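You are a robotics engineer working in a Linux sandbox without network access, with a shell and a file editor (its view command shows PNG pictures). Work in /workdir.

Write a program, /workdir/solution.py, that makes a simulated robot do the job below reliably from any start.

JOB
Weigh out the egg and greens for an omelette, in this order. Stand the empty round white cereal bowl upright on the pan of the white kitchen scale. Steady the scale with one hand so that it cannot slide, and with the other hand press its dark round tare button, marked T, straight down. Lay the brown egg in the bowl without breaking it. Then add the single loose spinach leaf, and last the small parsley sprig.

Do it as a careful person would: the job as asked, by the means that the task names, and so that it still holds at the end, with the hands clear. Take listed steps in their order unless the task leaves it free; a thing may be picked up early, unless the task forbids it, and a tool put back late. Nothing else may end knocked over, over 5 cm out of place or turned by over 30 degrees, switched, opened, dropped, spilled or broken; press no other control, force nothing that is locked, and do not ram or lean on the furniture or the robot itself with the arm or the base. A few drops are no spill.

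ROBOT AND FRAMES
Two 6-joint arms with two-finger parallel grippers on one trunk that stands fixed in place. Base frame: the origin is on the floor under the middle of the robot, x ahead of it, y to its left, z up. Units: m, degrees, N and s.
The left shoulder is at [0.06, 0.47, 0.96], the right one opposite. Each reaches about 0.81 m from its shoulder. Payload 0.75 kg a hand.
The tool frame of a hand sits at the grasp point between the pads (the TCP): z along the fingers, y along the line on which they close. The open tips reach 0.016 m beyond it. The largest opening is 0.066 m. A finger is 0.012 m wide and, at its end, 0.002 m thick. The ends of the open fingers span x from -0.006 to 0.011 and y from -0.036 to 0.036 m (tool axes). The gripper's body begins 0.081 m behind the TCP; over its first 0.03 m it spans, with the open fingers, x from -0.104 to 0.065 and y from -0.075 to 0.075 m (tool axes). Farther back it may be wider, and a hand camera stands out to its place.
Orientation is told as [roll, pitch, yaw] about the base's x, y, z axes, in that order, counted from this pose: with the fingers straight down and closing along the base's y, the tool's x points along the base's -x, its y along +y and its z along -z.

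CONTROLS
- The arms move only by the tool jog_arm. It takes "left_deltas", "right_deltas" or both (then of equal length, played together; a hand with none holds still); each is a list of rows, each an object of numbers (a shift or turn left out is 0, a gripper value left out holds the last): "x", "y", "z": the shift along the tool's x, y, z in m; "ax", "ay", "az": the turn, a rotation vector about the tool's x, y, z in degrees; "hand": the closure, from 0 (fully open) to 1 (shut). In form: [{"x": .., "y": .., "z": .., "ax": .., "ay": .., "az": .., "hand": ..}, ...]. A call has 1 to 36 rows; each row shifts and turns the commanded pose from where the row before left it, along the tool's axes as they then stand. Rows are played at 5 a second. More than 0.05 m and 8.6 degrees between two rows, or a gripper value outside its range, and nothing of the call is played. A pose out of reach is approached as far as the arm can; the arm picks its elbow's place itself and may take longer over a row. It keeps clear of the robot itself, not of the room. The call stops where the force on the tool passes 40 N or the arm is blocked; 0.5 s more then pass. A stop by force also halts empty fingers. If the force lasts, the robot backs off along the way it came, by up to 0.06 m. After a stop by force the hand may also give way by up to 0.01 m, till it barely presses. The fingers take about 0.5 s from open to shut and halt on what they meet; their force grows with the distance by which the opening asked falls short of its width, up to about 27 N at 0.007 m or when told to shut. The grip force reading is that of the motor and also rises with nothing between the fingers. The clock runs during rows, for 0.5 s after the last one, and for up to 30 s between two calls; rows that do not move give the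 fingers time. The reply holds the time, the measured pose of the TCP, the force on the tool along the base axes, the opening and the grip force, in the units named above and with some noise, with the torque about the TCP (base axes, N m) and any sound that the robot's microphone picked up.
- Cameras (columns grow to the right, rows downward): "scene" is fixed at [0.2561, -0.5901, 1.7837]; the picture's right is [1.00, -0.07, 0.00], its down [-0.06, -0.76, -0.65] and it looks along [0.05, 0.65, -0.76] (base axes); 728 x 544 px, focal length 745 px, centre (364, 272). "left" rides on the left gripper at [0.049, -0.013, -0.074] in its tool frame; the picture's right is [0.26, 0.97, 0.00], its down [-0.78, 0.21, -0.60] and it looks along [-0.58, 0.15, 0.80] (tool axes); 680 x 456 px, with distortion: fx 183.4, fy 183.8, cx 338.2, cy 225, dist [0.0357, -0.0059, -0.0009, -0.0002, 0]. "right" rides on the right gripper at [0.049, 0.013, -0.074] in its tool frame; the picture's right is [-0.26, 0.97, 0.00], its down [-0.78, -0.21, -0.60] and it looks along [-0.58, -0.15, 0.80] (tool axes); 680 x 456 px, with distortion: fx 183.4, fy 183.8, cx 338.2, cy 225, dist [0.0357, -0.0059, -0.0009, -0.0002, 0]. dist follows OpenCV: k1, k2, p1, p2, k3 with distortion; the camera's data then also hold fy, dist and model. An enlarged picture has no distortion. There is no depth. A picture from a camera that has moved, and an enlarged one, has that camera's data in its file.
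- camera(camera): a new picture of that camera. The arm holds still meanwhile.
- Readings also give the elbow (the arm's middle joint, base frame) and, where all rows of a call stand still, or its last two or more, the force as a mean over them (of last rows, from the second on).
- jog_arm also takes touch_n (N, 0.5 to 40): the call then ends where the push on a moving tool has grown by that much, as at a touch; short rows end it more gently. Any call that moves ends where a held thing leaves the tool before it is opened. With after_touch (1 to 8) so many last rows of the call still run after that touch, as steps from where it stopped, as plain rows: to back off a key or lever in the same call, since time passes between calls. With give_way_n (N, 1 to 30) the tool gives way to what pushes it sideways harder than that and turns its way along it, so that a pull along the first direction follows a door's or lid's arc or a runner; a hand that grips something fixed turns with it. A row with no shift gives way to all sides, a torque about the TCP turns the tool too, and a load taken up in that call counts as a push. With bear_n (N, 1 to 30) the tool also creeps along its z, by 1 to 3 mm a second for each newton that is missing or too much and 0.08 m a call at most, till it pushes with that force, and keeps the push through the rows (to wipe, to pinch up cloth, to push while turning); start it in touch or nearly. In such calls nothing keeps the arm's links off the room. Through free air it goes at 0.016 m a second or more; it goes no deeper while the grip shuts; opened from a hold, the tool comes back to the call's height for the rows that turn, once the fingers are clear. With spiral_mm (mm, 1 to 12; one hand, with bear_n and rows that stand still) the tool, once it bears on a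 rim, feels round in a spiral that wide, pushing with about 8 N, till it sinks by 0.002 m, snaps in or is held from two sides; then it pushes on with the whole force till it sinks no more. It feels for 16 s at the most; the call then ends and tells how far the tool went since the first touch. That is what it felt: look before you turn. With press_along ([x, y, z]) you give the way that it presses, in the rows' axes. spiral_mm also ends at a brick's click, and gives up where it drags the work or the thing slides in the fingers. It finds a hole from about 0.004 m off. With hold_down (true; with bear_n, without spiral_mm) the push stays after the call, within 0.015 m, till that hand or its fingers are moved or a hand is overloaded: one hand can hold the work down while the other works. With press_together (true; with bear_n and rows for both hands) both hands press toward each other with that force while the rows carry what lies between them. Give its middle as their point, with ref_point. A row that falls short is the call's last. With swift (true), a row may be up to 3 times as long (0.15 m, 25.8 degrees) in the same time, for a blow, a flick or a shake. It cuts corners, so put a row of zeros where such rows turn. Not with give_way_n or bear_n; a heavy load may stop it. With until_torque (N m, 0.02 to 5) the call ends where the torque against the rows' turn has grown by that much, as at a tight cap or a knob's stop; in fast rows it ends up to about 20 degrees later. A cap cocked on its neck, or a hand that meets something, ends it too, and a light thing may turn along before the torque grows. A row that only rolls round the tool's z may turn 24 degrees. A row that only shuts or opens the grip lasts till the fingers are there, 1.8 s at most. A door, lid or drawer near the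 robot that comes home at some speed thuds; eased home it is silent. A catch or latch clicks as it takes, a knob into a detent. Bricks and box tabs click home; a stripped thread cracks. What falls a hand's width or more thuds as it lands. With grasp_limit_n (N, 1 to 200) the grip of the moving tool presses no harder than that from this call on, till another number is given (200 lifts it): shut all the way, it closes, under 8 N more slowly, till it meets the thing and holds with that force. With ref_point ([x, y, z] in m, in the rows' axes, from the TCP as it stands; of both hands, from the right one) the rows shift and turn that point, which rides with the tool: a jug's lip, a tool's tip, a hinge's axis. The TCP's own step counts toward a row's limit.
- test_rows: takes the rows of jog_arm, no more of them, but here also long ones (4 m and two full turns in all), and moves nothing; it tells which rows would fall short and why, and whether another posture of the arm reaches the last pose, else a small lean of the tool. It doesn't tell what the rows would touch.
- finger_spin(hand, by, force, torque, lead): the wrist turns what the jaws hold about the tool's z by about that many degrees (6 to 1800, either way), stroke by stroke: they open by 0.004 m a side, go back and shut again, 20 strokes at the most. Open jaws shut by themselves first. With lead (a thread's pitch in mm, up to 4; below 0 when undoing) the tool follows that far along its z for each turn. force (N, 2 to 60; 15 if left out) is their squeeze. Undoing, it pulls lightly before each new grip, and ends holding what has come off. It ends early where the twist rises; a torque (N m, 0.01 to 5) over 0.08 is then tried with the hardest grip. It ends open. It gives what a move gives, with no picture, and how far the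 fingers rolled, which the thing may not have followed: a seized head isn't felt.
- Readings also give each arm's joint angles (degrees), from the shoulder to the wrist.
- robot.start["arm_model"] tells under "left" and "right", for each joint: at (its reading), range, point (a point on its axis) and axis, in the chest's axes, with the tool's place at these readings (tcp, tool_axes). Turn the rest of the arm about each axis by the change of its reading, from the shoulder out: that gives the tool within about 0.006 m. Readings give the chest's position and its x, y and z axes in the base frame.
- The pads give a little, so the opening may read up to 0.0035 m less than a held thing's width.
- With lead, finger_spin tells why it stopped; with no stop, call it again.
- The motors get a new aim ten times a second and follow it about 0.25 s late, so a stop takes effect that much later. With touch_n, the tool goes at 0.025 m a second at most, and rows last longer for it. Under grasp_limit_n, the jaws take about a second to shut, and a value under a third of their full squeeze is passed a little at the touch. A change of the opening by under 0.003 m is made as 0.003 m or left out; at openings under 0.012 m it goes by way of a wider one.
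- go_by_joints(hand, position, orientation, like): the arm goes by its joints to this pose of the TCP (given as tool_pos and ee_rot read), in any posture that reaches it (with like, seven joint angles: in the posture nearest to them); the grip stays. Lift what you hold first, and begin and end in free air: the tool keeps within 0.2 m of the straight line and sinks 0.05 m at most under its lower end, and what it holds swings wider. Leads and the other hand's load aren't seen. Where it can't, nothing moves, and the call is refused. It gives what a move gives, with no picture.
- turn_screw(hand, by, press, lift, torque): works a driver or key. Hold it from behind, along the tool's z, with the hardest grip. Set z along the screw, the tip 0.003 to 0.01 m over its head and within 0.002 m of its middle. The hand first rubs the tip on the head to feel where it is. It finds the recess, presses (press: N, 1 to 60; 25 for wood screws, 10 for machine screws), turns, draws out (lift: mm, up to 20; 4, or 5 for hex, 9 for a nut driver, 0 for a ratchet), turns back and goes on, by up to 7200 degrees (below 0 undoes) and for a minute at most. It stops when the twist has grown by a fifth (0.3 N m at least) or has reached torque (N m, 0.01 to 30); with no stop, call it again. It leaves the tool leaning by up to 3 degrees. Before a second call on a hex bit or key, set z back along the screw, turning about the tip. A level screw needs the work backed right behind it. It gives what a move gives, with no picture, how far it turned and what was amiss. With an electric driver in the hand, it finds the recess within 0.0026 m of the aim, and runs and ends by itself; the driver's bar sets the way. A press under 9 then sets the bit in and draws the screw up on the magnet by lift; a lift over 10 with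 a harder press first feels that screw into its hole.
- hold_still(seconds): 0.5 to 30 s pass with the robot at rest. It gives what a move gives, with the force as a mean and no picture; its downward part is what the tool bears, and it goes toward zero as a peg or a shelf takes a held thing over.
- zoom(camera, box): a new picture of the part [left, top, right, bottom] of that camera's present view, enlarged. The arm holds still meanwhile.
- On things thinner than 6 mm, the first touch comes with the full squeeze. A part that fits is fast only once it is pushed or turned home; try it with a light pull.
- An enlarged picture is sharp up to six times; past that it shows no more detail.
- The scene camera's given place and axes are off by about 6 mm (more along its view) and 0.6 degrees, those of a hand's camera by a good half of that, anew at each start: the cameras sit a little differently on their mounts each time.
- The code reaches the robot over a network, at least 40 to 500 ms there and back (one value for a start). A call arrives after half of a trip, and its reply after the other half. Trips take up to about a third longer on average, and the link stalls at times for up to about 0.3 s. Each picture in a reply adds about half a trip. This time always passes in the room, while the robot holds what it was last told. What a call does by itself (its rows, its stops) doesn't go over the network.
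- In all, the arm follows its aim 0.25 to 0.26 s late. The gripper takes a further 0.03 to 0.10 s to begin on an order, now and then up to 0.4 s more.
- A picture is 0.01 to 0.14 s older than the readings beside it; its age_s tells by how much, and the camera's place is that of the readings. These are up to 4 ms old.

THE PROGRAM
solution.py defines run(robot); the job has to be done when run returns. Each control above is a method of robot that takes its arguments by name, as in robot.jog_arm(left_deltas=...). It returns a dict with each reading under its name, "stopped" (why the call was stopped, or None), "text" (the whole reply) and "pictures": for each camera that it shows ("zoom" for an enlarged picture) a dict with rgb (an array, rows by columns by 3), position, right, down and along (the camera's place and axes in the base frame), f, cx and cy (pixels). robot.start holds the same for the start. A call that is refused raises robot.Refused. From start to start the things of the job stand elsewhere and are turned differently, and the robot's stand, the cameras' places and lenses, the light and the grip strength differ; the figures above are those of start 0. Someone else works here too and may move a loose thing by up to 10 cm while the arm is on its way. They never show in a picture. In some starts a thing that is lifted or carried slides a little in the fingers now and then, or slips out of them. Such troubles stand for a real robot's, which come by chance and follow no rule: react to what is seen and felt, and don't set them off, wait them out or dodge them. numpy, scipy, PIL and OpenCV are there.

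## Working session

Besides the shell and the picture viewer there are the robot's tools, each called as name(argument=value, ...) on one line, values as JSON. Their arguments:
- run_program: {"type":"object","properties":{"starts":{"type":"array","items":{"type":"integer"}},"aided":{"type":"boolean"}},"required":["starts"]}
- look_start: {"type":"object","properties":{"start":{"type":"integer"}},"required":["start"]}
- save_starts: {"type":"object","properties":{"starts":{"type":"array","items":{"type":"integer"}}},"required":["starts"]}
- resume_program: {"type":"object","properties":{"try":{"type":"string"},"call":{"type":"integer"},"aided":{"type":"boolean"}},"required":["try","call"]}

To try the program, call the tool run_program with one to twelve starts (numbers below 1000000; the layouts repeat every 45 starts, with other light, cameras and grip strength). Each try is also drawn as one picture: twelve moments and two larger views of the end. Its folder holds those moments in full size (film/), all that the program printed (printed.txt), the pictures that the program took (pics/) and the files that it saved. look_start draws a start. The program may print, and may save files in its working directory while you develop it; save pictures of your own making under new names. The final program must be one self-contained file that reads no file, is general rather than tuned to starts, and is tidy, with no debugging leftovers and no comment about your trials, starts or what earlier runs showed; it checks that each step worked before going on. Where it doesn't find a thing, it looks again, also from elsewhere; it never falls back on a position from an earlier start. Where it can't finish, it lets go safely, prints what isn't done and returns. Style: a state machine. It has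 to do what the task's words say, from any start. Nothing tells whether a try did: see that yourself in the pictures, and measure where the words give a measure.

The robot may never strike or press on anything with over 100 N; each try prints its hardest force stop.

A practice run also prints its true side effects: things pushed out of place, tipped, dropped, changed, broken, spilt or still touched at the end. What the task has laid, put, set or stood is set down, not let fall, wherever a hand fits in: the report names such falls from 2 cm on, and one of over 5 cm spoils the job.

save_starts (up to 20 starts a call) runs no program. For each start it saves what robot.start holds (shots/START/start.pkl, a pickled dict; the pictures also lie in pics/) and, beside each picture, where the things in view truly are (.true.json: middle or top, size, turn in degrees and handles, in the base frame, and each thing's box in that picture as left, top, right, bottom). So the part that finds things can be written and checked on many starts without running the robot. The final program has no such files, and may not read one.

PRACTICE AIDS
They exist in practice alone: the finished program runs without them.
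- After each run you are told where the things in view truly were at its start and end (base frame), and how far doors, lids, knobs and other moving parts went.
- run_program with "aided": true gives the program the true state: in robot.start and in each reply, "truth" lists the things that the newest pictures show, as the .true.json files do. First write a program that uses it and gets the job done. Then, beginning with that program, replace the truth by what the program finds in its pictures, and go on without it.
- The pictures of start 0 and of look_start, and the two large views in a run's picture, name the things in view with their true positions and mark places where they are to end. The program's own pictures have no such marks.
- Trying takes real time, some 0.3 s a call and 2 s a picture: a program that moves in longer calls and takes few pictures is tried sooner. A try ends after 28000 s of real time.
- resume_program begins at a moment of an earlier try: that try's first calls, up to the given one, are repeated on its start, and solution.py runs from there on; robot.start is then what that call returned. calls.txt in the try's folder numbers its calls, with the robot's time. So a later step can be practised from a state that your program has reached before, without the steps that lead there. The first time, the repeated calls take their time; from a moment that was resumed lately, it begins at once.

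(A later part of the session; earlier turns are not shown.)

```bash
cd /workdir && cat src/30_plan.py
```

```text
# ---------------------------------------------------------------- room for the hand

# Rail, motor, camera and wrist of the gripper, in tool axes.
GRIPPER_BOXES = (((-0.030, -0.075, -0.101), (0.030, 0.075, -0.073)),
                 ((-0.115, -0.027, -0.134), (-0.050, 0.027, -0.083)),
                 ((0.038, -0.030, -0.094), (0.065, 0.030, -0.069)),
                 ((-0.030, -0.030, -0.230), (0.030, 0.030, -0.110)))
ROOMY = 0.012
RELAY_COST = 6.0
WORST_COST = 40.0


def box_surface(low, high, spacing):
    ticks = [np.linspace(a, b, int(np.ceil((b - a) / spacing)) + 1) for a, b in zip(low, high)]
    points = np.stack(np.meshgrid(*ticks), -1).reshape(-1, len(low))
    return points[np.any((points == low) | (points == high), 1)]


@lru_cache(maxsize=None)
def gripper_surface(opening_mm, spacing=0.007):
    """Points on the gripper, in tool axes."""
    parts = [box_surface(low, high, 1.3 * spacing) for low, high in GRIPPER_BOXES]
    for back in np.arange(0.0, 0.086, 0.7 * spacing):
        middle = np.interp(back, [0.0, 0.06], [TIP_MIDDLE, 0.0])
        half = np.interp(back, [0.0, 0.03, 0.06], [TIP_HALF_WIDTH, 0.016, 0.028])
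        thick = np.interp(back, [0.0, 0.02, 0.046, 0.06], [0.003, 0.011, 0.022, 0.026])
        section = box_surface((middle - half, 0.0), (middle + half, thick), spacing) + [0.0, opening_mm / 2000]
        parts += [at(section * [1, side], TIP - back) for side in (-1, 1)]
    return np.vstack(parts)


@lru_cache(maxsize=None)
def wall_distances():
    """Distance from the bowl's wall for each millimetre of radius and height."""
    wall = np.vstack([np.linspace(a, b, 12) for a, b in zip(BOWL_WALL, BOWL_WALL[1:])])
    grid = np.stack(np.meshgrid(*[np.arange(140) * 0.001] * 2, indexing="ij"), -1)
    return norm(grid[:, :, None] - wall).min(-1) - WALL_HALF


def bowl_balls(foot):
    spokes = heading(degrees(0, 345, 15))
    return np.vstack([np.c_[foot + at(radius * spokes, z), np.full(len(spokes), 0.005)] for radius, z in BOWL_WALL[1:]])


def arm_balls(arm, pose, opening=0.0):
    """Balls that cover an arm's gripper and forearm at the pose, with room to spare."""
    elbow, wrist, _ = arm_points(arm.side, arm.joints_for(pose))
    hand = pose.carry(gripper_surface(round(1000 * opening), 0.022))
    return np.vstack([np.c_[hand, np.full(len(hand), 0.02)], np.c_[np.linspace(wrist, elbow, 8), np.full(8, 0.06)]])


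def in_hand(pose, balls):
    return np.c_[pose.local(balls[:, :3]), balls[:, 3]]


def lowest_tip(axes, opening=0.0):
    """The point of the fingertips, in tool axes, that first meets a level surface."""
    corners = np.array([[TIP_MIDDLE + x * TIP_HALF_WIDTH, y * (opening / 2 + 0.002), TIP] for x in (-1, 1) for y in (-1, 1)])
    heights = corners @ axes[2]
    return np.average(corners, 0, np.exp((heights.min() - heights) / 0.0007))


@dataclass
class Room:
    """What stands on the counter. The fingertips may touch whatever is no higher than floor."""
    scale: Scale
    bowl: np.ndarray
    balls: np.ndarray
    floor: float = COUNTER

    def also(self, balls):
        return replace(self, balls=np.vstack([self.balls, balls]))

    def distance(self, points, tips=False):
        beyond = np.concatenate([np.abs(self.scale.local(points)) - SCALE_HALF, points[..., 2:] - SCALE_TOP], -1)
        scale = norm(np.maximum(beyond, 0)) + np.minimum(beyond.max(-1), 0)
        distance = np.minimum(points[..., 2] - COUNTER + tips, scale + tips * (self.floor >= SCALE_TOP))
        if self.bowl is not None:
            offset = points - self.bowl
            radius, height = (np.clip(np.rint(1000 * v), 0, 139).astype(int) for v in (norm(offset[..., :2]), offset[..., 2]))
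            distance = np.minimum(distance, wall_distances()[radius, height])
        if len(self.balls):
            flat = points.reshape(-1, 3)
            gaps = (cdist(flat, self.balls[:, :3]) - self.balls[:, 3]).min(1)
            distance = np.minimum(distance, gaps.reshape(distance.shape))
        return distance

    def gap(self, balls, tips=False):
        return np.min(self.distance(balls[..., :3], tips) - balls[..., 3], -1)

    def clearance(self, pose, opening, touching=True):
        local = gripper_surface(round(1000 * opening), 0.007 if touching else 0.012)
        points = pose.carry(local)
        top = max(SCALE_TOP + BOWL_HEIGHT, np.max(self.balls[:, 2] + self.balls[:, 3], initial=0.0))
        near = points[:, 2] < top + 0.04
        return np.min(self.distance(points[near], touching & (local[near, 2] > TIP - 0.025)), initial=0.04)

    def crowding(self, pose, opening):
        """The cost of coming down to the pose so near to other things."""
        least = ROOMY
        for height in (0.0, 0.02, 0.045):
            least = min(least, self.clearance(pose.shifted(height * UP), opening))
            if least < 0.001:
                return np.inf
        return ((ROOMY - least) / 0.005) ** 2


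# ---------------------------------------------------------------- choosing poses

@dataclass
class Choice:
    """A pose for an arm, the opening with which it goes there, and what speaks against it."""
    cost: float
    arm: Arm = None
    pose: Pose = None
    opening: float = 0.0
    detail: object = None

    def __bool__(self):
        return bool(self.cost < WORST_COST)


def cheapest(choices):
    return min(choices, key=lambda choice: choice.cost, default=Choice(np.inf))


def strain(arm, points, axes):
    """The cost of stretching the arm to the poses."""
    stretch = norm(points - HAND * axes[..., 2] - arm.shoulder - arm.shift)
    return np.where(stretch < 0.605, (np.maximum(stretch - 0.56, 0) / 0.02) ** 2.5, np.inf)


def choose(arm, room, points, axes, costs, openings, further=None):
    """The cheapest pose that the arm reaches with room for its hand; its detail is its index."""
    costs = costs + strain(arm, points, axes)
    openings = np.broadcast_to(openings, costs.shape)
    best = Choice(WORST_COST)
    for k in np.argsort(costs):
        if costs[k] >= best.cost - 0.05:
            break
        pose = Pose(points[k], axes[k])
        if not arm.reaches(pose):
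            continue
        cost = costs[k] + room.crowding(pose, openings[k])
        if further and cost < best.cost:
            cost += further(k, pose)
        if cost < best.cost:
            best = Choice(cost, arm, pose, float(openings[k]), k)
    return best


def stances(outward, spins, leans, swerves=(0.0,)):
    """Tool axes that lean about the bearing outward and are spun about the fingers; and their three angles."""
    angles = np.array([(spin, lean, swerve) for spin, lean, swerve in product(spins, leans, swerves) if lean or not swerve])
    return np.array([tool_axes(outward + swerve + spin, lean, outward + swerve) for spin, lean, swerve in angles]), *angles.T


def plan_touch(arm, room, points, costs, lean_scale, grain):
    """A pose in which the shut fingertips come down on one of the points on the scale."""
    axes, spins, leans, swerves = stances(arm.outward(points[0]), degrees(-120, 120, 30 * grain),
                                          degrees(0, 56, 4 * grain), degrees(-60, 60, 15 * grain))
    tips = np.array([a @ lowest_tip(a) for a in axes])
    costs = np.add.outer(costs, (leans / lean_scale) ** 2 + 0.15 * spins ** 2 + 0.3 * swerves ** 2)
    return choose(arm, replace(room, floor=SCALE_TOP), (points[:, None] - tips).reshape(-1, 3),
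                  np.tile(axes, (len(points), 1, 1)), costs.ravel(), 0.0)


# Places on the scale's casing, off its pan, for the steadying hand; and what speaks against each.
STEADY_PLACES = np.array([[0.082, -0.058, 0.0], [-0.097, 0.055, 0.5], [-0.097, -0.055, 0.5], [-0.097, 0.0, 1.0]])


def plan_press(arm, room):
    return plan_touch(arm, room, at(room.scale.place(BUTTON), BUTTON_TOP)[None], np.zeros(1), np.radians(16), 1)


def plan_tare(arms, room):
    """The pressing arm's pose, with the steadying arm's as its detail."""
    places = at(room.scale.place(STEADY_PLACES[:, :2]), SCALE_TOP)
    plans = []
    for presser, holder in (arms, arms[::-1]):
        press = plan_press(presser, room)
        if press.cost < cheapest(plans).cost and press:
            beside = room.also(arm_balls(presser, press.pose))
            steady = plan_touch(holder, beside, places, STEADY_PLACES[:, 2], np.radians(35), 2)
            plans.append(replace(press, cost=press.cost + steady.cost, detail=steady))
    return cheapest(plans)


def plan_food_grasp(arm, room, food, seen):
    """A grasp across the food; its detail is the width that the fingers should find."""
    options = []
    tilts = [tilt for tilt in degrees(-24, 24, 8) if food.tilt_cost * tilt ** 2 < 5]
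    for swing, place in product(degrees(-90, 80, 10), food.grips):
        along, across = heading(seen.angle + swing), heading(seen.angle + swing + np.pi / 2)
        offsets = seen.outline - seen.xy
        strip = offsets[np.abs(offsets @ along - place) < 0.009] @ across
        cost = food.turn_cost * swing ** 2 + (place / 0.025) ** 2
        if len(strip) < 20 or np.ptp(strip) > 0.058 or cost > 8:
            continue
        width = np.ptp(strip)
        grip = at(seen.xy + place * along + (strip.min() + strip.max()) / 2 * across, seen.floor + food.middle)
        cost += (max(width - 0.043, 0) / 0.008) ** 2 + (max(0.026 - width, 0) / 0.005) ** 2
        for facing in (seen.angle + swing, seen.angle + swing + np.pi):
            spin = wrap(facing - arm.outward(seen.xy))
            for lean, tilt in product(degrees(-45, 45, 7.5), tilts):
                axes = rot_z(facing) @ rot_x(tilt) @ rot_y(-lean) @ FINGERS_DOWN
                point = grip - axes @ [TIP_MIDDLE, 0.0, TIP - food.bite]
                opening = min(width + 0.022, FULL_OPENING)
                tip_drop = TIP * axes[2, 2] + TIP_MIDDLE * axes[2, 0] - TIP_HALF_WIDTH * abs(axes[2, 0]) - opening / 2 * abs(axes[2, 1])
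                point[2] = max(point[2], seen.floor + 0.001 - tip_drop)
                options.append((point, axes, cost + 4 * lean ** 2 + food.tilt_cost * tilt ** 2 + 0.05 * spin ** 4, opening, width))
    if not options:
        return Choice(np.inf)
    points, axes, costs, openings, widths = map(np.array, zip(*options))
    best = choose(arm, replace(room, floor=seen.floor), points, axes, costs, openings)
    return replace(best, detail=widths[best.detail]) if best else best


RIM_GRIP = np.array([0.0693, 0.053])
RIM_LEAN = np.radians(16)
RIM_SAG = np.radians(6)
RIM_OPENING = 0.042


def rim_pose(arm, foot, inward, lean):
    """Fingers astride the bowl's wall, at the place from which its middle lies toward the bearing inward."""
    sideways = -np.pi / 2 if arm.side == "left" else np.pi / 2
    axes = tool_axes(inward + sideways, lean, inward)
    return Pose(foot + at(-RIM_GRIP[0] * heading(inward), RIM_GRIP[1]) - TIP_MIDDLE * axes[:, 0], axes)


def plan_rim(arm, room, feet, costs, lean, further=None):
    """A hold on the rim of the bowl standing at one of the feet; its detail is that foot."""
    swerves = degrees(-60, 60, 15)
    poses = [rim_pose(arm, foot, arm.outward(foot) + swerve, lean) for foot in feet for swerve in swerves]
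    best = choose(arm, replace(room, bowl=None), np.array([pose.point for pose in poses]),
                  np.array([pose.axes for pose in poses]), np.add.outer(costs, swerves ** 2).ravel(), RIM_OPENING,
                  further and (lambda k, _: further(k // len(swerves))))
    return replace(best, detail=feet[best.detail // len(swerves)]) if best else best


def plan_release(arm, room, food, load, opening):
    """Where in the bowl to let go of the food, whose balls load gives in tool axes: as low as it goes."""
    outward = arm.outward(room.bowl)
    axes, spins, leans, _ = stances(outward, degrees(-150, 150, 30), degrees(0, 54, 6))
    offsets = rings(0.010, 0.020) if food is EGG else rings(0.010, 0.020, 0.030)
    middle = np.average(load[:, :3], 0, load[:, 3] ** 2)
    middles = np.repeat(room.bowl + at(offsets, BOWL_HEIGHT + 0.05), len(axes), 0)
    axes = np.tile(axes, (len(offsets), 1, 1))
    costs = np.tile(2 * leans ** 2 + 0.1 * spins ** 2, len(offsets))
    near = np.isfinite(strain(arm, at(middles, room.bowl[2] + 0.02) - axes @ middle, axes))
    middles, axes, costs = middles[near], axes[near], costs[near]
    if not len(costs):
        return Choice(np.inf)
    spread = np.einsum("nij,bj->nbi", axes, load[:, :3] - middle)
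    inside = replace(room, balls=room.balls[norm(room.balls[:, :2] - room.bowl[:2]) < RIM_RADIUS])
    for _ in range(10):
        middles[:, 2] -= np.maximum((inside.distance(middles[:, None] + spread) - load[:, 3]).min(1), 0)
    if food is EGG:
        # To one side, where it leaves room for the greens.
        aside = room.bowl[:2] + 0.018 * heading(outward + (np.pi / 2 if arm.side == "right" else -np.pi / 2))
        costs = costs + (norm(middles[:, :2] - aside) / 0.02) ** 2
    lifts = np.array([0.0, 0.003] if food is EGG else [0.0, 0.005, 0.010, 0.016])
    middles = (middles + lifts[:, None, None] * UP).reshape(-1, 3)
    axes, costs = np.tile(axes, (len(lifts), 1, 1)), np.add.outer(300 * lifts, costs).ravel()
    height = np.maximum(middles[:, 2] - room.bowl[2] - BOWL_FLOOR - food.middle, 0)
    return choose(arm, room, middles - axes @ middle, axes, costs + (height / (0.005 if food is EGG else 0.011)) ** 2, opening)


def reach_cost(arm, bowl):
    """Roughly what it costs the arm to lay something in the bowl."""
    return (max(arm.distance(bowl) - 0.565, 0) / 0.03) ** 2


def plan_bowl_on_pan(arm, arms, room, foods):
    """The bowl on the pan, as near its middle as reaching it, the button and its inside allows."""
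    offsets = rings(0.011, 0.022, 0.033, count=12)
    feet = at(room.scale.place(PAN) + offsets, SCALE_TOP)
    costs = (norm(offsets) / 0.012) ** 2 + 12 * (norm(offsets) > 0.025)
    for k, foot in enumerate(feet):
        handed_on = RELAY_COST + min(reach_cost(other, foot) for other in arms)
        for seen in foods:
            direct = min((reach_cost(other, foot) + (max(other.distance(seen.xy) - 0.57, 0) / 0.04) ** 2 for other in arms))
            costs[k] += 0.6 * min(direct, handed_on)

    @lru_cache(maxsize=None)
    def pressing(k):
        return min(min(plan_press(other, replace(room, bowl=feet[k])).cost for other in arms), 20)

    return plan_rim(arm, room, feet, costs - costs.min(), RIM_LEAN + RIM_SAG, pressing)


def spots_within(hull, margin):
    grid = np.stack(np.meshgrid(np.arange(*WORK_AREA[:, 0], 0.015), np.arange(-0.25, 0.25, 0.015)), -1).reshape(-1, 2)
    return grid[np.all(grid @ hull.equations[:, :2].T + hull.equations[:, 2] < -margin, 1)]


def plan_bowl_relay(giver, taker, room, hull):
    """A place on the counter or the scale from which the other arm can take the bowl on."""
    spots = spots_within(hull, FOOT_RADIUS)
    on_scale = np.all(np.abs(room.scale.local(spots) - PAN) < PAN_HALF - FOOT_RADIUS + 0.006, 1)
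    feet, costs = [], []
    for foot in at(spots, np.where(on_scale, SCALE_TOP, COUNTER))[taker.distance(spots) < 0.69]:
        gap = replace(room, bowl=None, floor=foot[2]).gap(bowl_balls(foot), True)
        if gap > 0.004:
            feet.append(foot)
            costs.append((max(0.02 - gap, 0) / 0.008) ** 2 + (max(taker.distance(foot) - 0.64, 0) / 0.02) ** 2)
    return plan_rim(giver, room, np.array(feet), np.array(costs), RIM_LEAN + RIM_SAG) if feet else Choice(np.inf)


def plan_food_relay(grasp, taker, room, food, seen, hull):
    """A place on the counter from which the other arm can take the food on; its detail is the food lying there."""
    options = []
    for xy, angle in product(spots_within(hull, 0.015), degrees(-150, 180, 30)):
        far = max(taker.distance(xy) - 0.55, 0)
        if far < 0.13 and grasp.arm.distance(xy) < 0.7:
            askew = np.sin(seen.angle + angle - taker.outward(xy)) ** 2
            cost = (far / 0.06) ** 2 + 15 * far * askew * food.turn_cost + 0.1 * angle ** 2
            point = at(xy, COUNTER) + rot_z(angle) @ (grasp.pose.point - at(seen.xy, seen.floor))
            options.append((point, rot_z(angle) @ grasp.pose.axes, cost, np.r_[xy, angle]))
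    if not options:
        return Choice(np.inf)
    points, axes, costs, places = map(np.array, zip(*options))

    def laid(k):
        return seen.moved(places[k, :2], places[k, 2], COUNTER)

    def hemmed_in(k, _):
        gap = room.gap(laid(k).balls, True)
        return (max(0.03 - gap, 0) / 0.012) ** 2 if gap > 0.005 else np.inf

    best = choose(grasp.arm, room, points, axes, costs, grasp.opening, hemmed_in)
    if not best:
        return best
    taken = plan_food_grasp(taker, room, food, laid(best.detail))
    return replace(best, cost=best.cost + 0.5 * taken.cost, detail=laid(best.detail))


# ---------------------------------------------------------------- ways through the air

def travel(arm, end, room, load=None, opening=None, step=0.028):
    """Take the arm to the joint position end, rising over whatever is in the way of its hand or its load."""
    leaving, arriving = arm.folded(arm.joints), arm.folded(end)[::-1]
    if norm(end - arm.joints) < np.radians(6):
        leaving, arriving = [arm.joints], [end]
    way = np.linspace(leaving[-1], arriving[0], 17)
    heights = np.array([arm.pose_at(joints).point[2] for joints in way])
    lifts = np.maximum(np.linspace(heights[0], heights[-1], len(way)) - heights, 0)
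    width = max(arm.opening, opening or 0.0)

    def free(joints):
        pose = arm.pose_at(joints)
        return (room.clearance(pose, width, False) > 0.018
                and (load is None or room.gap(np.c_[pose.carry(load[:, :3]), load[:, 3]]) > 0.018))

    for k, joints in enumerate(way):
        while lifts[k] < 0.16 and not free(arm.raised(joints, lifts[k])):
            lifts[k] += 0.01
    lifts = ndimage.uniform_filter1d(ndimage.maximum_filter1d(lifts, 5), 3)
    middle = [way[0]] + [arm.raised(joints, lift) for joints, lift in zip(way, lifts)] + [way[-1]]
    legs = list(zip(leaving, leaving[1:])) + [middle] + list(zip(arriving, arriving[1:]))
    arm.follow([joints for leg in legs for joints in arm.paced(leg, step)], opening)
```

```bash
cd /workdir && cat src/10_vision.py
```

```text
# ---------------------------------------------------------------- pictures

def blur(image, sigma):
    return cv2.GaussianBlur(image, (0, 0), sigma)


def disc(radius):
    size = 2 * max(1, int(round(radius))) + 1
    return cv2.getStructuringElement(cv2.MORPH_ELLIPSE, (size, size))


def morph(mask, operation, radius):
    return cv2.morphologyEx(mask.astype(np.uint8), operation, disc(radius)) > 0


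def sample(image, pixels, outside=0.0):
    return ndimage.map_coordinates(image, [pixels[..., 1], pixels[..., 0]], order=1, cval=outside)


class View:
    """A picture together with its camera."""

    def __init__(self, picture):
        self.rgb = picture["rgb"]
        self.position = np.array(picture["position"], float)
        u, _, vt = np.linalg.svd([picture["right"], picture["down"], picture["along"]])
        self.axes = u @ vt
        self.focal = np.array([picture["f"], picture.get("fy", picture["f"])], float)
        self.middle = np.array([picture["cx"], picture["cy"]], float)
        self.distortion = np.array(picture.get("dist", np.zeros(5)), float)
        self.size = np.array(self.rgb.shape[1::-1])

    def project(self, points):
        local = (np.asarray(points) - self.position) @ self.axes.T
        depth = np.maximum(local[..., 2], 1e-4)
        x, y = local[..., 0] / depth, local[..., 1] / depth
        k1, k2, p1, p2, k3 = self.distortion
        r2 = np.minimum(x * x + y * y, 6.0)
        gain = 1 + r2 * (k1 + r2 * (k2 + r2 * k3))
        bent = [x * gain + 2 * p1 * x * y + p2 * (r2 + 2 * x * x),
                y * gain + p1 * (r2 + 2 * y * y) + 2 * p2 * x * y]
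        return np.stack(bent, -1) * self.focal + self.middle

    def shows(self, points, margin=0):
        pixels = self.project(points)
        return np.all((pixels >= margin) & (pixels <= self.size - 1 - margin), -1)

    def box(self, points):
        """The part of the picture that holds the points, or None if that is next to nothing."""
        pixels = np.clip(self.project(points), 0, self.size)
        low, high = pixels.min(0), pixels.max(0)
        return [float(v) for v in (*low, *high)] if np.all(high - low > 24) else None

    def slide(self, point, z):
        """Where the line of sight through the point reaches height z."""
        ray = point - self.position
        return self.position + ray * (z - self.position[2]) / ray[2]


class Plan:
    """A view redrawn from above on the level plane at height z, with the counter's white as 1."""

    def __init__(self, view, area, z, step=0.001):
        self.view, self.z, self.step = view, z, step
        self.origin = np.array(area[0], float)
        xs, ys = (np.arange(area[0][i], area[1][i], step) for i in (0, 1))
        self.xy = np.stack(np.meshgrid(xs, ys), -1)
        pixels = view.project(at(self.xy, z))
        self.seen = np.all((pixels >= 1) & (pixels <= view.size - 2), -1)
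        pixels = np.clip(pixels, -1, view.size).astype(np.float32)
        rgb = view.rgb.astype(np.float32)
        middle = at(np.mean(area, 0), z)
        pixels_per_step = view.focal[0] * step / norm(middle - view.position)
        if pixels_per_step > 1.3:
            rgb = blur(rgb, 0.4 * pixels_per_step)
        rgb = cv2.remap(rgb, pixels[..., 0], pixels[..., 1], cv2.INTER_LINEAR,
                        borderMode=cv2.BORDER_REPLICATE)
        self.rgb = rgb / self._white(rgb)
        red, green, blue = np.moveaxis(blur(self.rgb, 0.0006 / step), -1, 0)
        self.light = self.rgb.mean(-1)
        self.value = np.maximum(red, green)
        self.colour = (self.value - blue) / (self.value + 0.08) * self.seen
        self.greenness = (green - red) / (self.value + 0.08)
        self.hidden = ~self.seen | self._robot()

    def _white(self, rgb):
        pixels = rgb[::3, ::3][self.seen[::3, ::3]]
        pixels = pixels[(pixels.min(1) > 0.7 * pixels.max(1)) & (pixels.max(1) > 90)]
        if len(pixels) < 30:
            return np.full(3, 200.0, np.float32)
        light = pixels.mean(1)
        low, high = np.percentile(light, [55, 90])
        return pixels[(light >= low) & (light <= high)].mean(0)

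    def _robot(self):
        dark = (self.value < 0.45) & (self.colour < 0.15) & self.seen
        labels, count = ndimage.label(dark)
        large = np.bincount(labels.ravel(), minlength=count + 1) * self.step ** 2 > 0.0007
        large[labels[morph(~self.seen, cv2.MORPH_DILATE, 1)]] = True
        large[0] = False
        return morph(large[labels], cv2.MORPH_DILATE, 0.002 / self.step)

    def pick(self, image, xy, outside=0.0):
        return sample(image.astype(np.float32), (np.asarray(xy) - self.origin) / self.step, outside)


def around(xy, reach):
    return np.array([xy[:2] - reach, xy[:2] + reach])


# ---------------------------------------------------------------- finding the food

@dataclass
class Sighting:
    xy: np.ndarray
    angle: float        # direction of its longer side
    length: float
    width: float
    whole: bool         # nothing hides a part of it
    outline: np.ndarray  # points that it covers, stalk included
    balls: np.ndarray    # middles and radii of balls that fill it
    floor: float         # height of what it lies on

    def moved(self, xy, angle, floor):
        """The same thing turned by the angle and laid elsewhere."""
        spin = rot_z(angle)[:2, :2].T
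        balls = np.c_[(self.balls[:, :2] - self.xy) @ spin + xy, self.balls[:, 2:] + [floor - self.floor, 0.0]]
        return replace(self, xy=xy, angle=self.angle + angle, outline=(self.outline - self.xy) @ spin + xy,
                       balls=balls, floor=floor)


def fill_with_balls(plan, mask, thickest):
    depth = ndimage.distance_transform_edt(mask)[mask] * plan.step
    points, balls = plan.xy[mask], []
    while len(points) and len(balls) < 24:
        k = np.argmax(depth)
        radius = np.clip(depth[k], 0.003, thickest)
        balls.append([*points[k], plan.z, radius])
        left = norm(points - points[k]) > radius + 0.005
        points, depth = points[left], depth[left]
    return np.array(balls)


def food_mask(plan, food):
    coloured = plan.colour > 0.19
    if food is EGG:
        return ndimage.binary_fill_holes(coloured & (plan.greenness < -0.03) & (plan.greenness > -0.36))
    green = (plan.colour > 0.24) & (plan.greenness > -0.01) & (plan.value > 0.1)
    core = morph(green, cv2.MORPH_ERODE, 0.002 / plan.step).astype(np.float32)
    sigma = 0.005 / plan.step
    weight = blur(core, sigma)
    # Spinach is lighter and paler than parsley.
    depth = blur(core * (plan.colour - plan.value), sigma) / np.maximum(weight, 1e-6)
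    spinach = (weight > 0.02) & (depth < -0.02)
    return green & (spinach if food is SPINACH else ~spinach)


def find_food(view, food, area, floor=COUNTER, step=0.001):
    """The best match for the food within the area, taken to lie at height floor, or None."""
    plan = Plan(view, area, floor + food.middle, step)
    mask = food_mask(plan, food)
    solid = morph(morph(mask, cv2.MORPH_CLOSE, 0.0015 / step), cv2.MORPH_OPEN, 0.004 / step)
    groups, count = ndimage.label(morph(solid, cv2.MORPH_DILATE, (0.006 if food is PARSLEY else 0.001) / step))
    best, least = None, np.inf
    for label in range(1, count + 1):
        blob = solid & (groups == label)
        body = plan.xy[blob]
        xy = body.mean(0)
        # Seen at a slant, the thing's height stretches its outline along the line of sight.
        slant = (xy - view.position[:2]) / (view.position[2] - plan.z)
        stretch = food.half_height ** 2 / 4 * np.outer(slant, slant)
        spread = np.cov(body.T)
        variances, directions = np.linalg.eigh(spread - stretch)
        width, length = 4 * np.sqrt(np.maximum(variances, 1e-6))
        expected = food.area * np.sqrt(1 + np.pi * food.half_height ** 2 / food.area * (slant @ slant))
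        share = len(body) * step ** 2 / expected
        if not 0.25 < share < 1.9 or length > (0.115 if food is PARSLEY else 0.085):
            continue
        near = morph(blob, cv2.MORPH_DILATE, 0.003 / step)
        rim = morph(blob, cv2.MORPH_DILATE, 0.012 / step) & ~morph(blob, cv2.MORPH_DILATE, 0.005 / step)
        edge = np.ones_like(blob)
        edge[1:-1, 1:-1] = plan.hidden[1:-1, 1:-1]
        cut = np.count_nonzero(near & edge) * step ** 2 > 2e-5
        misfit = abs(np.log(share)) + 3 * np.mean(mask[rim]) + 0.2 * cut
        if misfit < min(least, 1.7):
            parts, _ = ndimage.label(morph(mask, cv2.MORPH_DILATE, 0.002 / step))
            outline = blob | mask & np.isin(parts, parts[blob & mask])
            best, least = Sighting(xy, bearing(directions[:, 1]), length, width, share > 0.6 and not cut,
                                   plan.xy[outline], fill_with_balls(plan, outline, food.half_height), floor), misfit
    return best


# ---------------------------------------------------------------- finding the bowl

def rim_response(plan, centres, radius=RIM_RADIUS):
    """How much each point of rings about the centres looks like the bright rim; and if it is in view."""
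    spokes = heading(np.linspace(0, 2 * np.pi, 120, endpoint=False))
    light = blur(np.log(plan.light + 0.05), 0.0007 / plan.step)
    covered = morph(plan.hidden | (plan.colour > 0.2), cv2.MORPH_DILATE, 0.003 / plan.step)
    inner, top, outer = (plan.pick(light, centres[..., None, :] + r * spokes)
                         for r in (radius - 0.004, radius, radius + 0.004))
    seen = plan.pick(covered, centres[..., None, :] + radius * spokes, 1.0) < 0.5
    ridge = 0.6 * np.tanh((top - inner) / 0.035) + 0.4 * np.tanh((top - outer) / 0.035)
    return ridge * seen, seen


def find_bowl(view, area, floor=COUNTER):
    """The middle of the upright bowl within the area and the strength of the match, or None."""
    z, step = floor + BOWL_HEIGHT - 0.001, 0.0015
    plan = Plan(view, [area[0] - 0.085, area[1] + 0.085], z, step)
    light = np.log(plan.light + 0.05)
    fine = blur(light, 0.8) - blur(light, 3.0)
    slope = cv2.Sobel(fine, cv2.CV_32F, 1, 0) + 1j * cv2.Sobel(fine, cv2.CV_32F, 0, 1)
    size = np.abs(slope) + 1e-6
    weight = size / (size + 0.04) * ~morph(plan.hidden | (plan.colour > 0.2), cv2.MORPH_DILATE, 2)
    offsets = np.arange(-54, 55) * step
    spoke = offsets[None, :] + 1j * offsets[:, None] + 1e-9
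    inner, outer = (np.exp(-0.5 * ((np.abs(spoke) - r) / 0.0013) ** 2)
                    for r in (RIM_RADIUS - 0.002, RIM_RADIUS + 0.002))
    votes = 0.0
    for power, ring in ((1, inner - 0.5 * outer), (2, 0.5 * (inner + outer))):
        field, kernel = weight * (slope / size) ** power, ring * (spoke / np.abs(spoke)) ** power
        for part in (np.real, np.imag):
            votes = votes + cv2.filter2D(part(field).astype(np.float32), -1, part(kernel).astype(np.float32),
                                         borderType=cv2.BORDER_CONSTANT)
    votes[np.any((plan.xy < area[0]) | (plan.xy > area[1]), -1)] = 0
    peaks = (votes == ndimage.maximum_filter(votes, 15)) & (votes > 0.6 * votes.max()) & (votes > 0)
    best = None
    for xy in plan.xy[peaks][np.argsort(-votes[peaks])[:3]]:
        close = Plan(view, around(xy, 0.095), z, 0.0007)
        grid = np.stack(np.meshgrid(*[np.arange(-0.004, 0.0041, 0.0005)] * 2), -1).reshape(-1, 2)
        ridge, seen = rim_response(close, xy + grid)
        k = np.argmax(ridge.sum(1))
        strength = ridge[k].sum() / max(seen[k].sum(), 70)
        if best is None or strength > best[1]:
            best = xy + grid[k], strength
    return best


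# ---------------------------------------------------------------- finding the scale

@dataclass
class Scale:
    xy: np.ndarray
    angle: float

    def place(self, uv):
        return self.xy + np.asarray(uv) @ rot_z(self.angle)[:2, :2].T

    def local(self, xy):
        return (np.asarray(xy)[..., :2] - self.xy) @ rot_z(self.angle)[:2, :2]

    def corners(self, margin=0.0):
        return at(self.place((SCALE_HALF + margin) * [[1, 1], [1, -1], [-1, -1], [-1, 1]]), SCALE_TOP)


def box_edges(middle, half, corner, spacing):
    """Points along a rectangle's straight sides, and the outward directions there."""
    points, normals = [], []
    for axis in (0, 1):
        reach = half[1 - axis] - corner
        for side in (-1, 1):
            normal = side * np.eye(2)[axis]
            for along in np.linspace(-reach, reach, int(2 * reach / spacing) + 1):
                points.append(middle + normal * half + along * np.eye(2)[1 - axis])
                normals.append(normal)
    return np.array(points), np.array(normals)


def scale_edges():
    """The scale's edges about the middle of its face: points, outward directions and kinds."""
    spokes = heading(np.linspace(0, 2 * np.pi, 20, endpoint=False))
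    parts = {"outline": box_edges(np.zeros(2), SCALE_HALF, 0.022, 0.006),
             "display": box_edges(DISPLAY, DISPLAY_HALF, 0.003, 0.0035),
             "button": (BUTTON + BUTTON_RADIUS * spokes, spokes)}
    kinds = np.concatenate([[kind] * len(points) for kind, (points, _) in parts.items()])
    points, normals = (at(np.vstack([part[i] for part in parts.values()]), 0.0) for i in (0, 1))
    return points, normals, kinds


class ScaleFit:
    """Fits the scale's edges to a view. A pose is the middle of its face and a rotation vector."""

    POINTS, NORMALS, KINDS = scale_edges()

    def __init__(self, view, angle, bowl=None):
        self.view, self.base, self.bowl = view, rot_z(angle), bowl
        rgb = np.log(view.rgb.astype(np.float32) + 8)
        self.light = blur(rgb.mean(-1), 0.9)
        self.green = blur(rgb[..., 1] - rgb[..., 0], 1.2)
        white = np.percentile(self.light, 90)
        dark = morph(self.light < white - 0.8, cv2.MORPH_OPEN, 2)
        labels, _ = ndimage.label(dark)
        border = np.concatenate([labels[0], labels[-1], labels[:, 0], labels[:, -1]])
        coloured = blur(rgb[..., :2].max(-1) - rgb[..., 2], 1.2) > 0.4
        self.covered = morph(np.isin(labels, border[border > 0]) | coloured, cv2.MORPH_DILATE, 4).astype(np.float32)

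    def edges(self, pose):
        axes = turn(pose[3:]) @ self.base
        points, normals = self.POINTS @ axes.T + pose[:3], self.NORMALS @ axes.T
        facing = np.sum((self.view.position - points) * normals, -1) > 0
        rise = np.where(self.KINDS == "button", np.where(facing, 0.0, BUTTON_TOP - SCALE_TOP),
                        np.where((self.KINDS == "outline") & facing, -SCALE_SLAB, 0.0))
        return points + rise[:, None] * axes[:, 2], normals

    def search(self, pose, reach):
        """For each edge point its pixel and direction, how far off the likeliest edge is and its strength."""
        points, normals = self.edges(pose)
        pixels = self.view.project(points)
        along = self.view.project(points + 0.001 * np.cross(UP, normals)) - pixels
        across = along[:, ::-1] * [1, -1] / (norm(along)[:, None] + 1e-9)
        across *= np.sign(np.sum((self.view.project(points + 0.001 * normals) - pixels) * across, -1))[:, None]
        offsets = np.arange(-reach - 1, reach + 1.1, 0.5)
        line = pixels[:, None] + offsets[None, :, None] * across[:, None]
        light, green = (v[:, 4:] - v[:, :-4] for v in (sample(self.light, line), sample(self.green, line)))
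        kinds = self.KINDS[:, None]
        strength = np.where(kinds == "outline", -0.6 * light - 2 * green,
                            np.where(kinds == "display", 0.3 * np.clip(light, -0.3, 0.1) - 2 * green, 0.4 * light))
        offsets = offsets[2:-2]
        best = np.argmax(strength * np.exp(-0.3 * (offsets / reach) ** 2), 1)
        clear = sample(self.covered, line, 1.0).max(1) < 0.5
        if self.bowl is not None:
            for z, radius in ((self.bowl[2] + BOWL_HEIGHT, 0.083), (self.bowl[2] + 0.03, 0.072)):
                ray = points - self.view.position
                passing = self.view.position + ray * ((z - self.view.position[2]) / ray[:, 2:])
                clear &= norm(passing[:, :2] - self.bowl[:2]) > radius
        return pixels, across, offsets[best], strength[np.arange(len(best)), best] * clear

    def score(self, pose, reach=0.001):
        """The share of the edges that are found within reach of where the pose puts them."""
        return np.mean(np.clip(self.search(pose, self.in_pixels(pose, reach))[3] / 0.04, 0, 1))

    def in_pixels(self, pose, length):
        depth = max((pose[:3] - self.view.position) @ self.view.axes[2], 0.05)
        return max(1.5, round(2 * length * self.view.focal[0] / depth) / 2)

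    def refine(self, pose, slack, reaches):
        """The fitted pose and its covariance. slack tells how far each of its numbers may stray; 0 pins it."""
        basis = np.diag(slack)[:, slack > 0]
        values = np.zeros(basis.shape[1])
        for length in reaches:
            reach = self.in_pixels(pose, length)
            pixels, across, offset, strength = self.search(pose + basis @ values, reach)
            weight = np.clip(strength / 0.03, 0, 1) * (strength > 0.008)
            target = pixels + across * offset[:, None]

            def residuals(v):
                miss = np.sum((self.view.project(self.edges(pose + basis @ v)[0]) - target) * across, -1)
                return np.concatenate([miss * weight, 0.5 * v])

            result = least_squares(residuals, values, loss="cauchy", f_scale=reach / 3, max_nfev=8)
            values = result.x
        # Neighbouring edge points err together, so each counts as known to a few pixels only.
        information = result.jac.T @ result.jac / 2.5 ** 2 + 0.01 * np.eye(len(values))
        return pose + basis @ values, basis @ np.linalg.inv(information) @ basis.T


def dark_spots(plan):
    """How dark the plan is against its surroundings, and the button-like spots in it, best first."""
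    white = blur(cv2.morphologyEx(blur(plan.light, 1.0), cv2.MORPH_CLOSE, disc(18)), 4.0)
    dark = (np.clip(1 - plan.light / (white + 1e-3), 0, 1) * (plan.colour < 0.2) * ~plan.hidden).astype(np.float32)
    radius = norm(np.stack(np.meshgrid(*[np.arange(-17, 18)] * 2), -1))
    spot, ring = radius < 8, (radius > 13) & (radius < 17)
    match = cv2.filter2D(dark, -1, (spot / spot.sum() - 1.5 * ring / ring.sum()).astype(np.float32))
    peaks = (match == ndimage.maximum_filter(match, 21)) & (match > 0.2)
    return dark, sorted(zip(plan.xy[peaks], match[peaks]), key=lambda pair: -pair[1])


def scale_guesses(view, area):
    """Poses of the scale that a dark round button with a display beside it suggests, best first."""
    plan = Plan(view, area, SCALE_TOP + 0.001)
    dark, spots = dark_spots(plan)
    edge, outward = box_edges(DISPLAY - BUTTON, DISPLAY_HALF, 0.005, 0.005)
    tint = np.clip(plan.greenness, -0.2, 0.2) * (plan.colour < 0.2) * 3 + np.minimum(dark, 0.25)
    angles = np.radians(np.arange(0, 360, 2.0))
    turns = np.stack([rot_z(a)[:2, :2].T for a in angles])
    guesses = []
    for xy, match in spots:
        inside, outside = (plan.pick(tint, xy + (edge + d * outward) @ turns) for d in (-0.004, 0.005))
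        contrast = np.clip(inside - outside, -0.3, 0.3).mean(1)
        k = np.argmax(contrast)
        if contrast[k] > 0.06:
            guesses.append((contrast[k] + 0.3 * match, Scale(xy - BUTTON @ turns[k], angles[k])))
    return [scale for _, scale in sorted(guesses, key=lambda guess: -guess[0])[:3]]


def find_scale(view, area, bowl=None):
    """The scale, lying flat with its button within the area, and the strength of the match; or None."""
    best = None
    for guess in scale_guesses(view, area):
        fit = ScaleFit(view, guess.angle, bowl)
        pose, _ = fit.refine(np.r_[guess.xy, SCALE_TOP, 0, 0, 0], np.array([0.01, 0.01, 0, 0, 0, 0.1]),
                             (0.008, 0.005, 0.003, 0.0015))
        score = fit.score(pose)
        if best is None or score > best[1]:
            best = Scale(pose[:2], guess.angle + pose[5]), score
    return best


def sight_scale(view, scale, bowl=None):
    """Where the known scale seems to be in a view whose camera may be some degrees off.

    Gives the pose, its covariance and the strength of the match.
    """
    fit = ScaleFit(view, scale.angle, bowl)
    middle, button = at(scale.xy, SCALE_TOP), at(scale.place(BUTTON), SCALE_TOP + 0.001)
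    starts = [np.r_[middle, 0, 0, 0]]
    for xy, _ in dark_spots(Plan(view, around(button, 0.11), button[2]))[1][:3]:
        expected, seen = (ray / norm(ray) for ray in (button - view.position, at(xy, button[2]) - view.position))
        swings = [turn(seen * roll) @ turn(np.cross(expected, seen)) for roll in np.radians(np.arange(-10, 11, 2))]
        poses = [np.r_[view.position + swing @ (middle - view.position), turn_of(swing)] for swing in swings]
        starts += sorted(poses, key=lambda pose: -fit.score(pose, 0.004))[:2]
    slack = np.array([0.015, 0.015, 0.015, 0.05, 0.05, 0.05])
    fits = [fit.refine(start, slack, (0.008, 0.005, 0.003, 0.002, 0.0015)) for start in starts]
    return max(((pose, covariance, fit.score(pose)) for pose, covariance in fits), key=lambda result: result[2])


def find_button(view, scale):
    """The tare button near where it is expected, or None."""
    expected = scale.place(BUTTON)
    plan = Plan(view, around(expected, 0.05), BUTTON_TOP - 0.001)
    dark, spots = dark_spots(plan)
    for xy, _ in spots:
        if norm(xy - expected) < 0.012:
            blob = morph(dark > 0.4, cv2.MORPH_CLOSE, 4) & (norm(plan.xy - xy) < 1.5 * BUTTON_RADIUS)
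            if 0.7 < blob.sum() * plan.step ** 2 / (np.pi * BUTTON_RADIUS ** 2) < 1.5:
                return plan.xy[blob].mean(0)
    return None


def text_length(view, scale):
    """How far the text on the scale's display runs, or None if the display is not in plain view."""
    us, vs = (np.arange(-half, half, 0.0005) for half in DISPLAY_HALF - [0.003, 0.002])
    points = at(scale.place(DISPLAY + np.stack(np.meshgrid(us, vs), -1)), SCALE_TOP)
    if not np.all(view.shows(points)):
        return None
    light = sample(view.rgb.mean(-1), view.project(points))
    ink, glass = np.percentile(light, [2, 75])
    written = vs[np.mean(light < (ink + glass) / 2, 1) > 0.08]
    solid = np.mean(light < (ink + glass) / 2, 1) > 0.97
    trace("text", ink, glass, np.ptp(written) if len(written) else None, solid.sum())
    return np.ptp(written) if len(written) and ink < 0.8 * glass and solid.sum() < 8 else None


def find_mount(view, tcp, axes, opening):
    """How far the hand's camera sits from its given place (tool axes), told by the open fingertips; or None."""
    step = 0.0002
    xs, ys = np.arange(-0.016, 0.028, step), np.arange(0.0, 0.058, step)
    corners = []
    for side in (-1, 1):
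        points = at(np.stack(np.meshgrid(xs, side * ys), -1), TIP) @ axes.T + tcp
        value = sample(blur(view.rgb.max(-1).astype(np.float32), 0.6), view.project(points))
        finger_level, back_level = np.percentile(value, [4, 70])
        labels, count = ndimage.label(value < (finger_level + back_level) / 2)
        if back_level < finger_level + 60 or count == 0:
            return None
        rows, columns = np.nonzero(labels == 1 + np.argmax(np.bincount(labels.ravel())[1:]))
        end = rows < rows.min() + 0.004 / step
        if rows.min() == 0 or columns.max() == len(xs) - 1 or columns.max() - columns[end].max() > 0.001 / step:
            return None
        corners.append([xs[columns[end].max()], side * ys[rows.min()]])
    corners = np.array(corners)
    camera = (view.position - tcp) @ axes
    ratio = opening / (corners[1, 1] - corners[0, 1])
    seen = at(corners.mean(0), TIP) - camera
    offset = np.array([TIP_MIDDLE + TIP_HALF_WIDTH, 0.0, TIP]) - ratio * seen - camera
    return offset if abs(corners[0, 0] - corners[1, 0]) < 0.002 and norm(offset) < 0.018 else None
```

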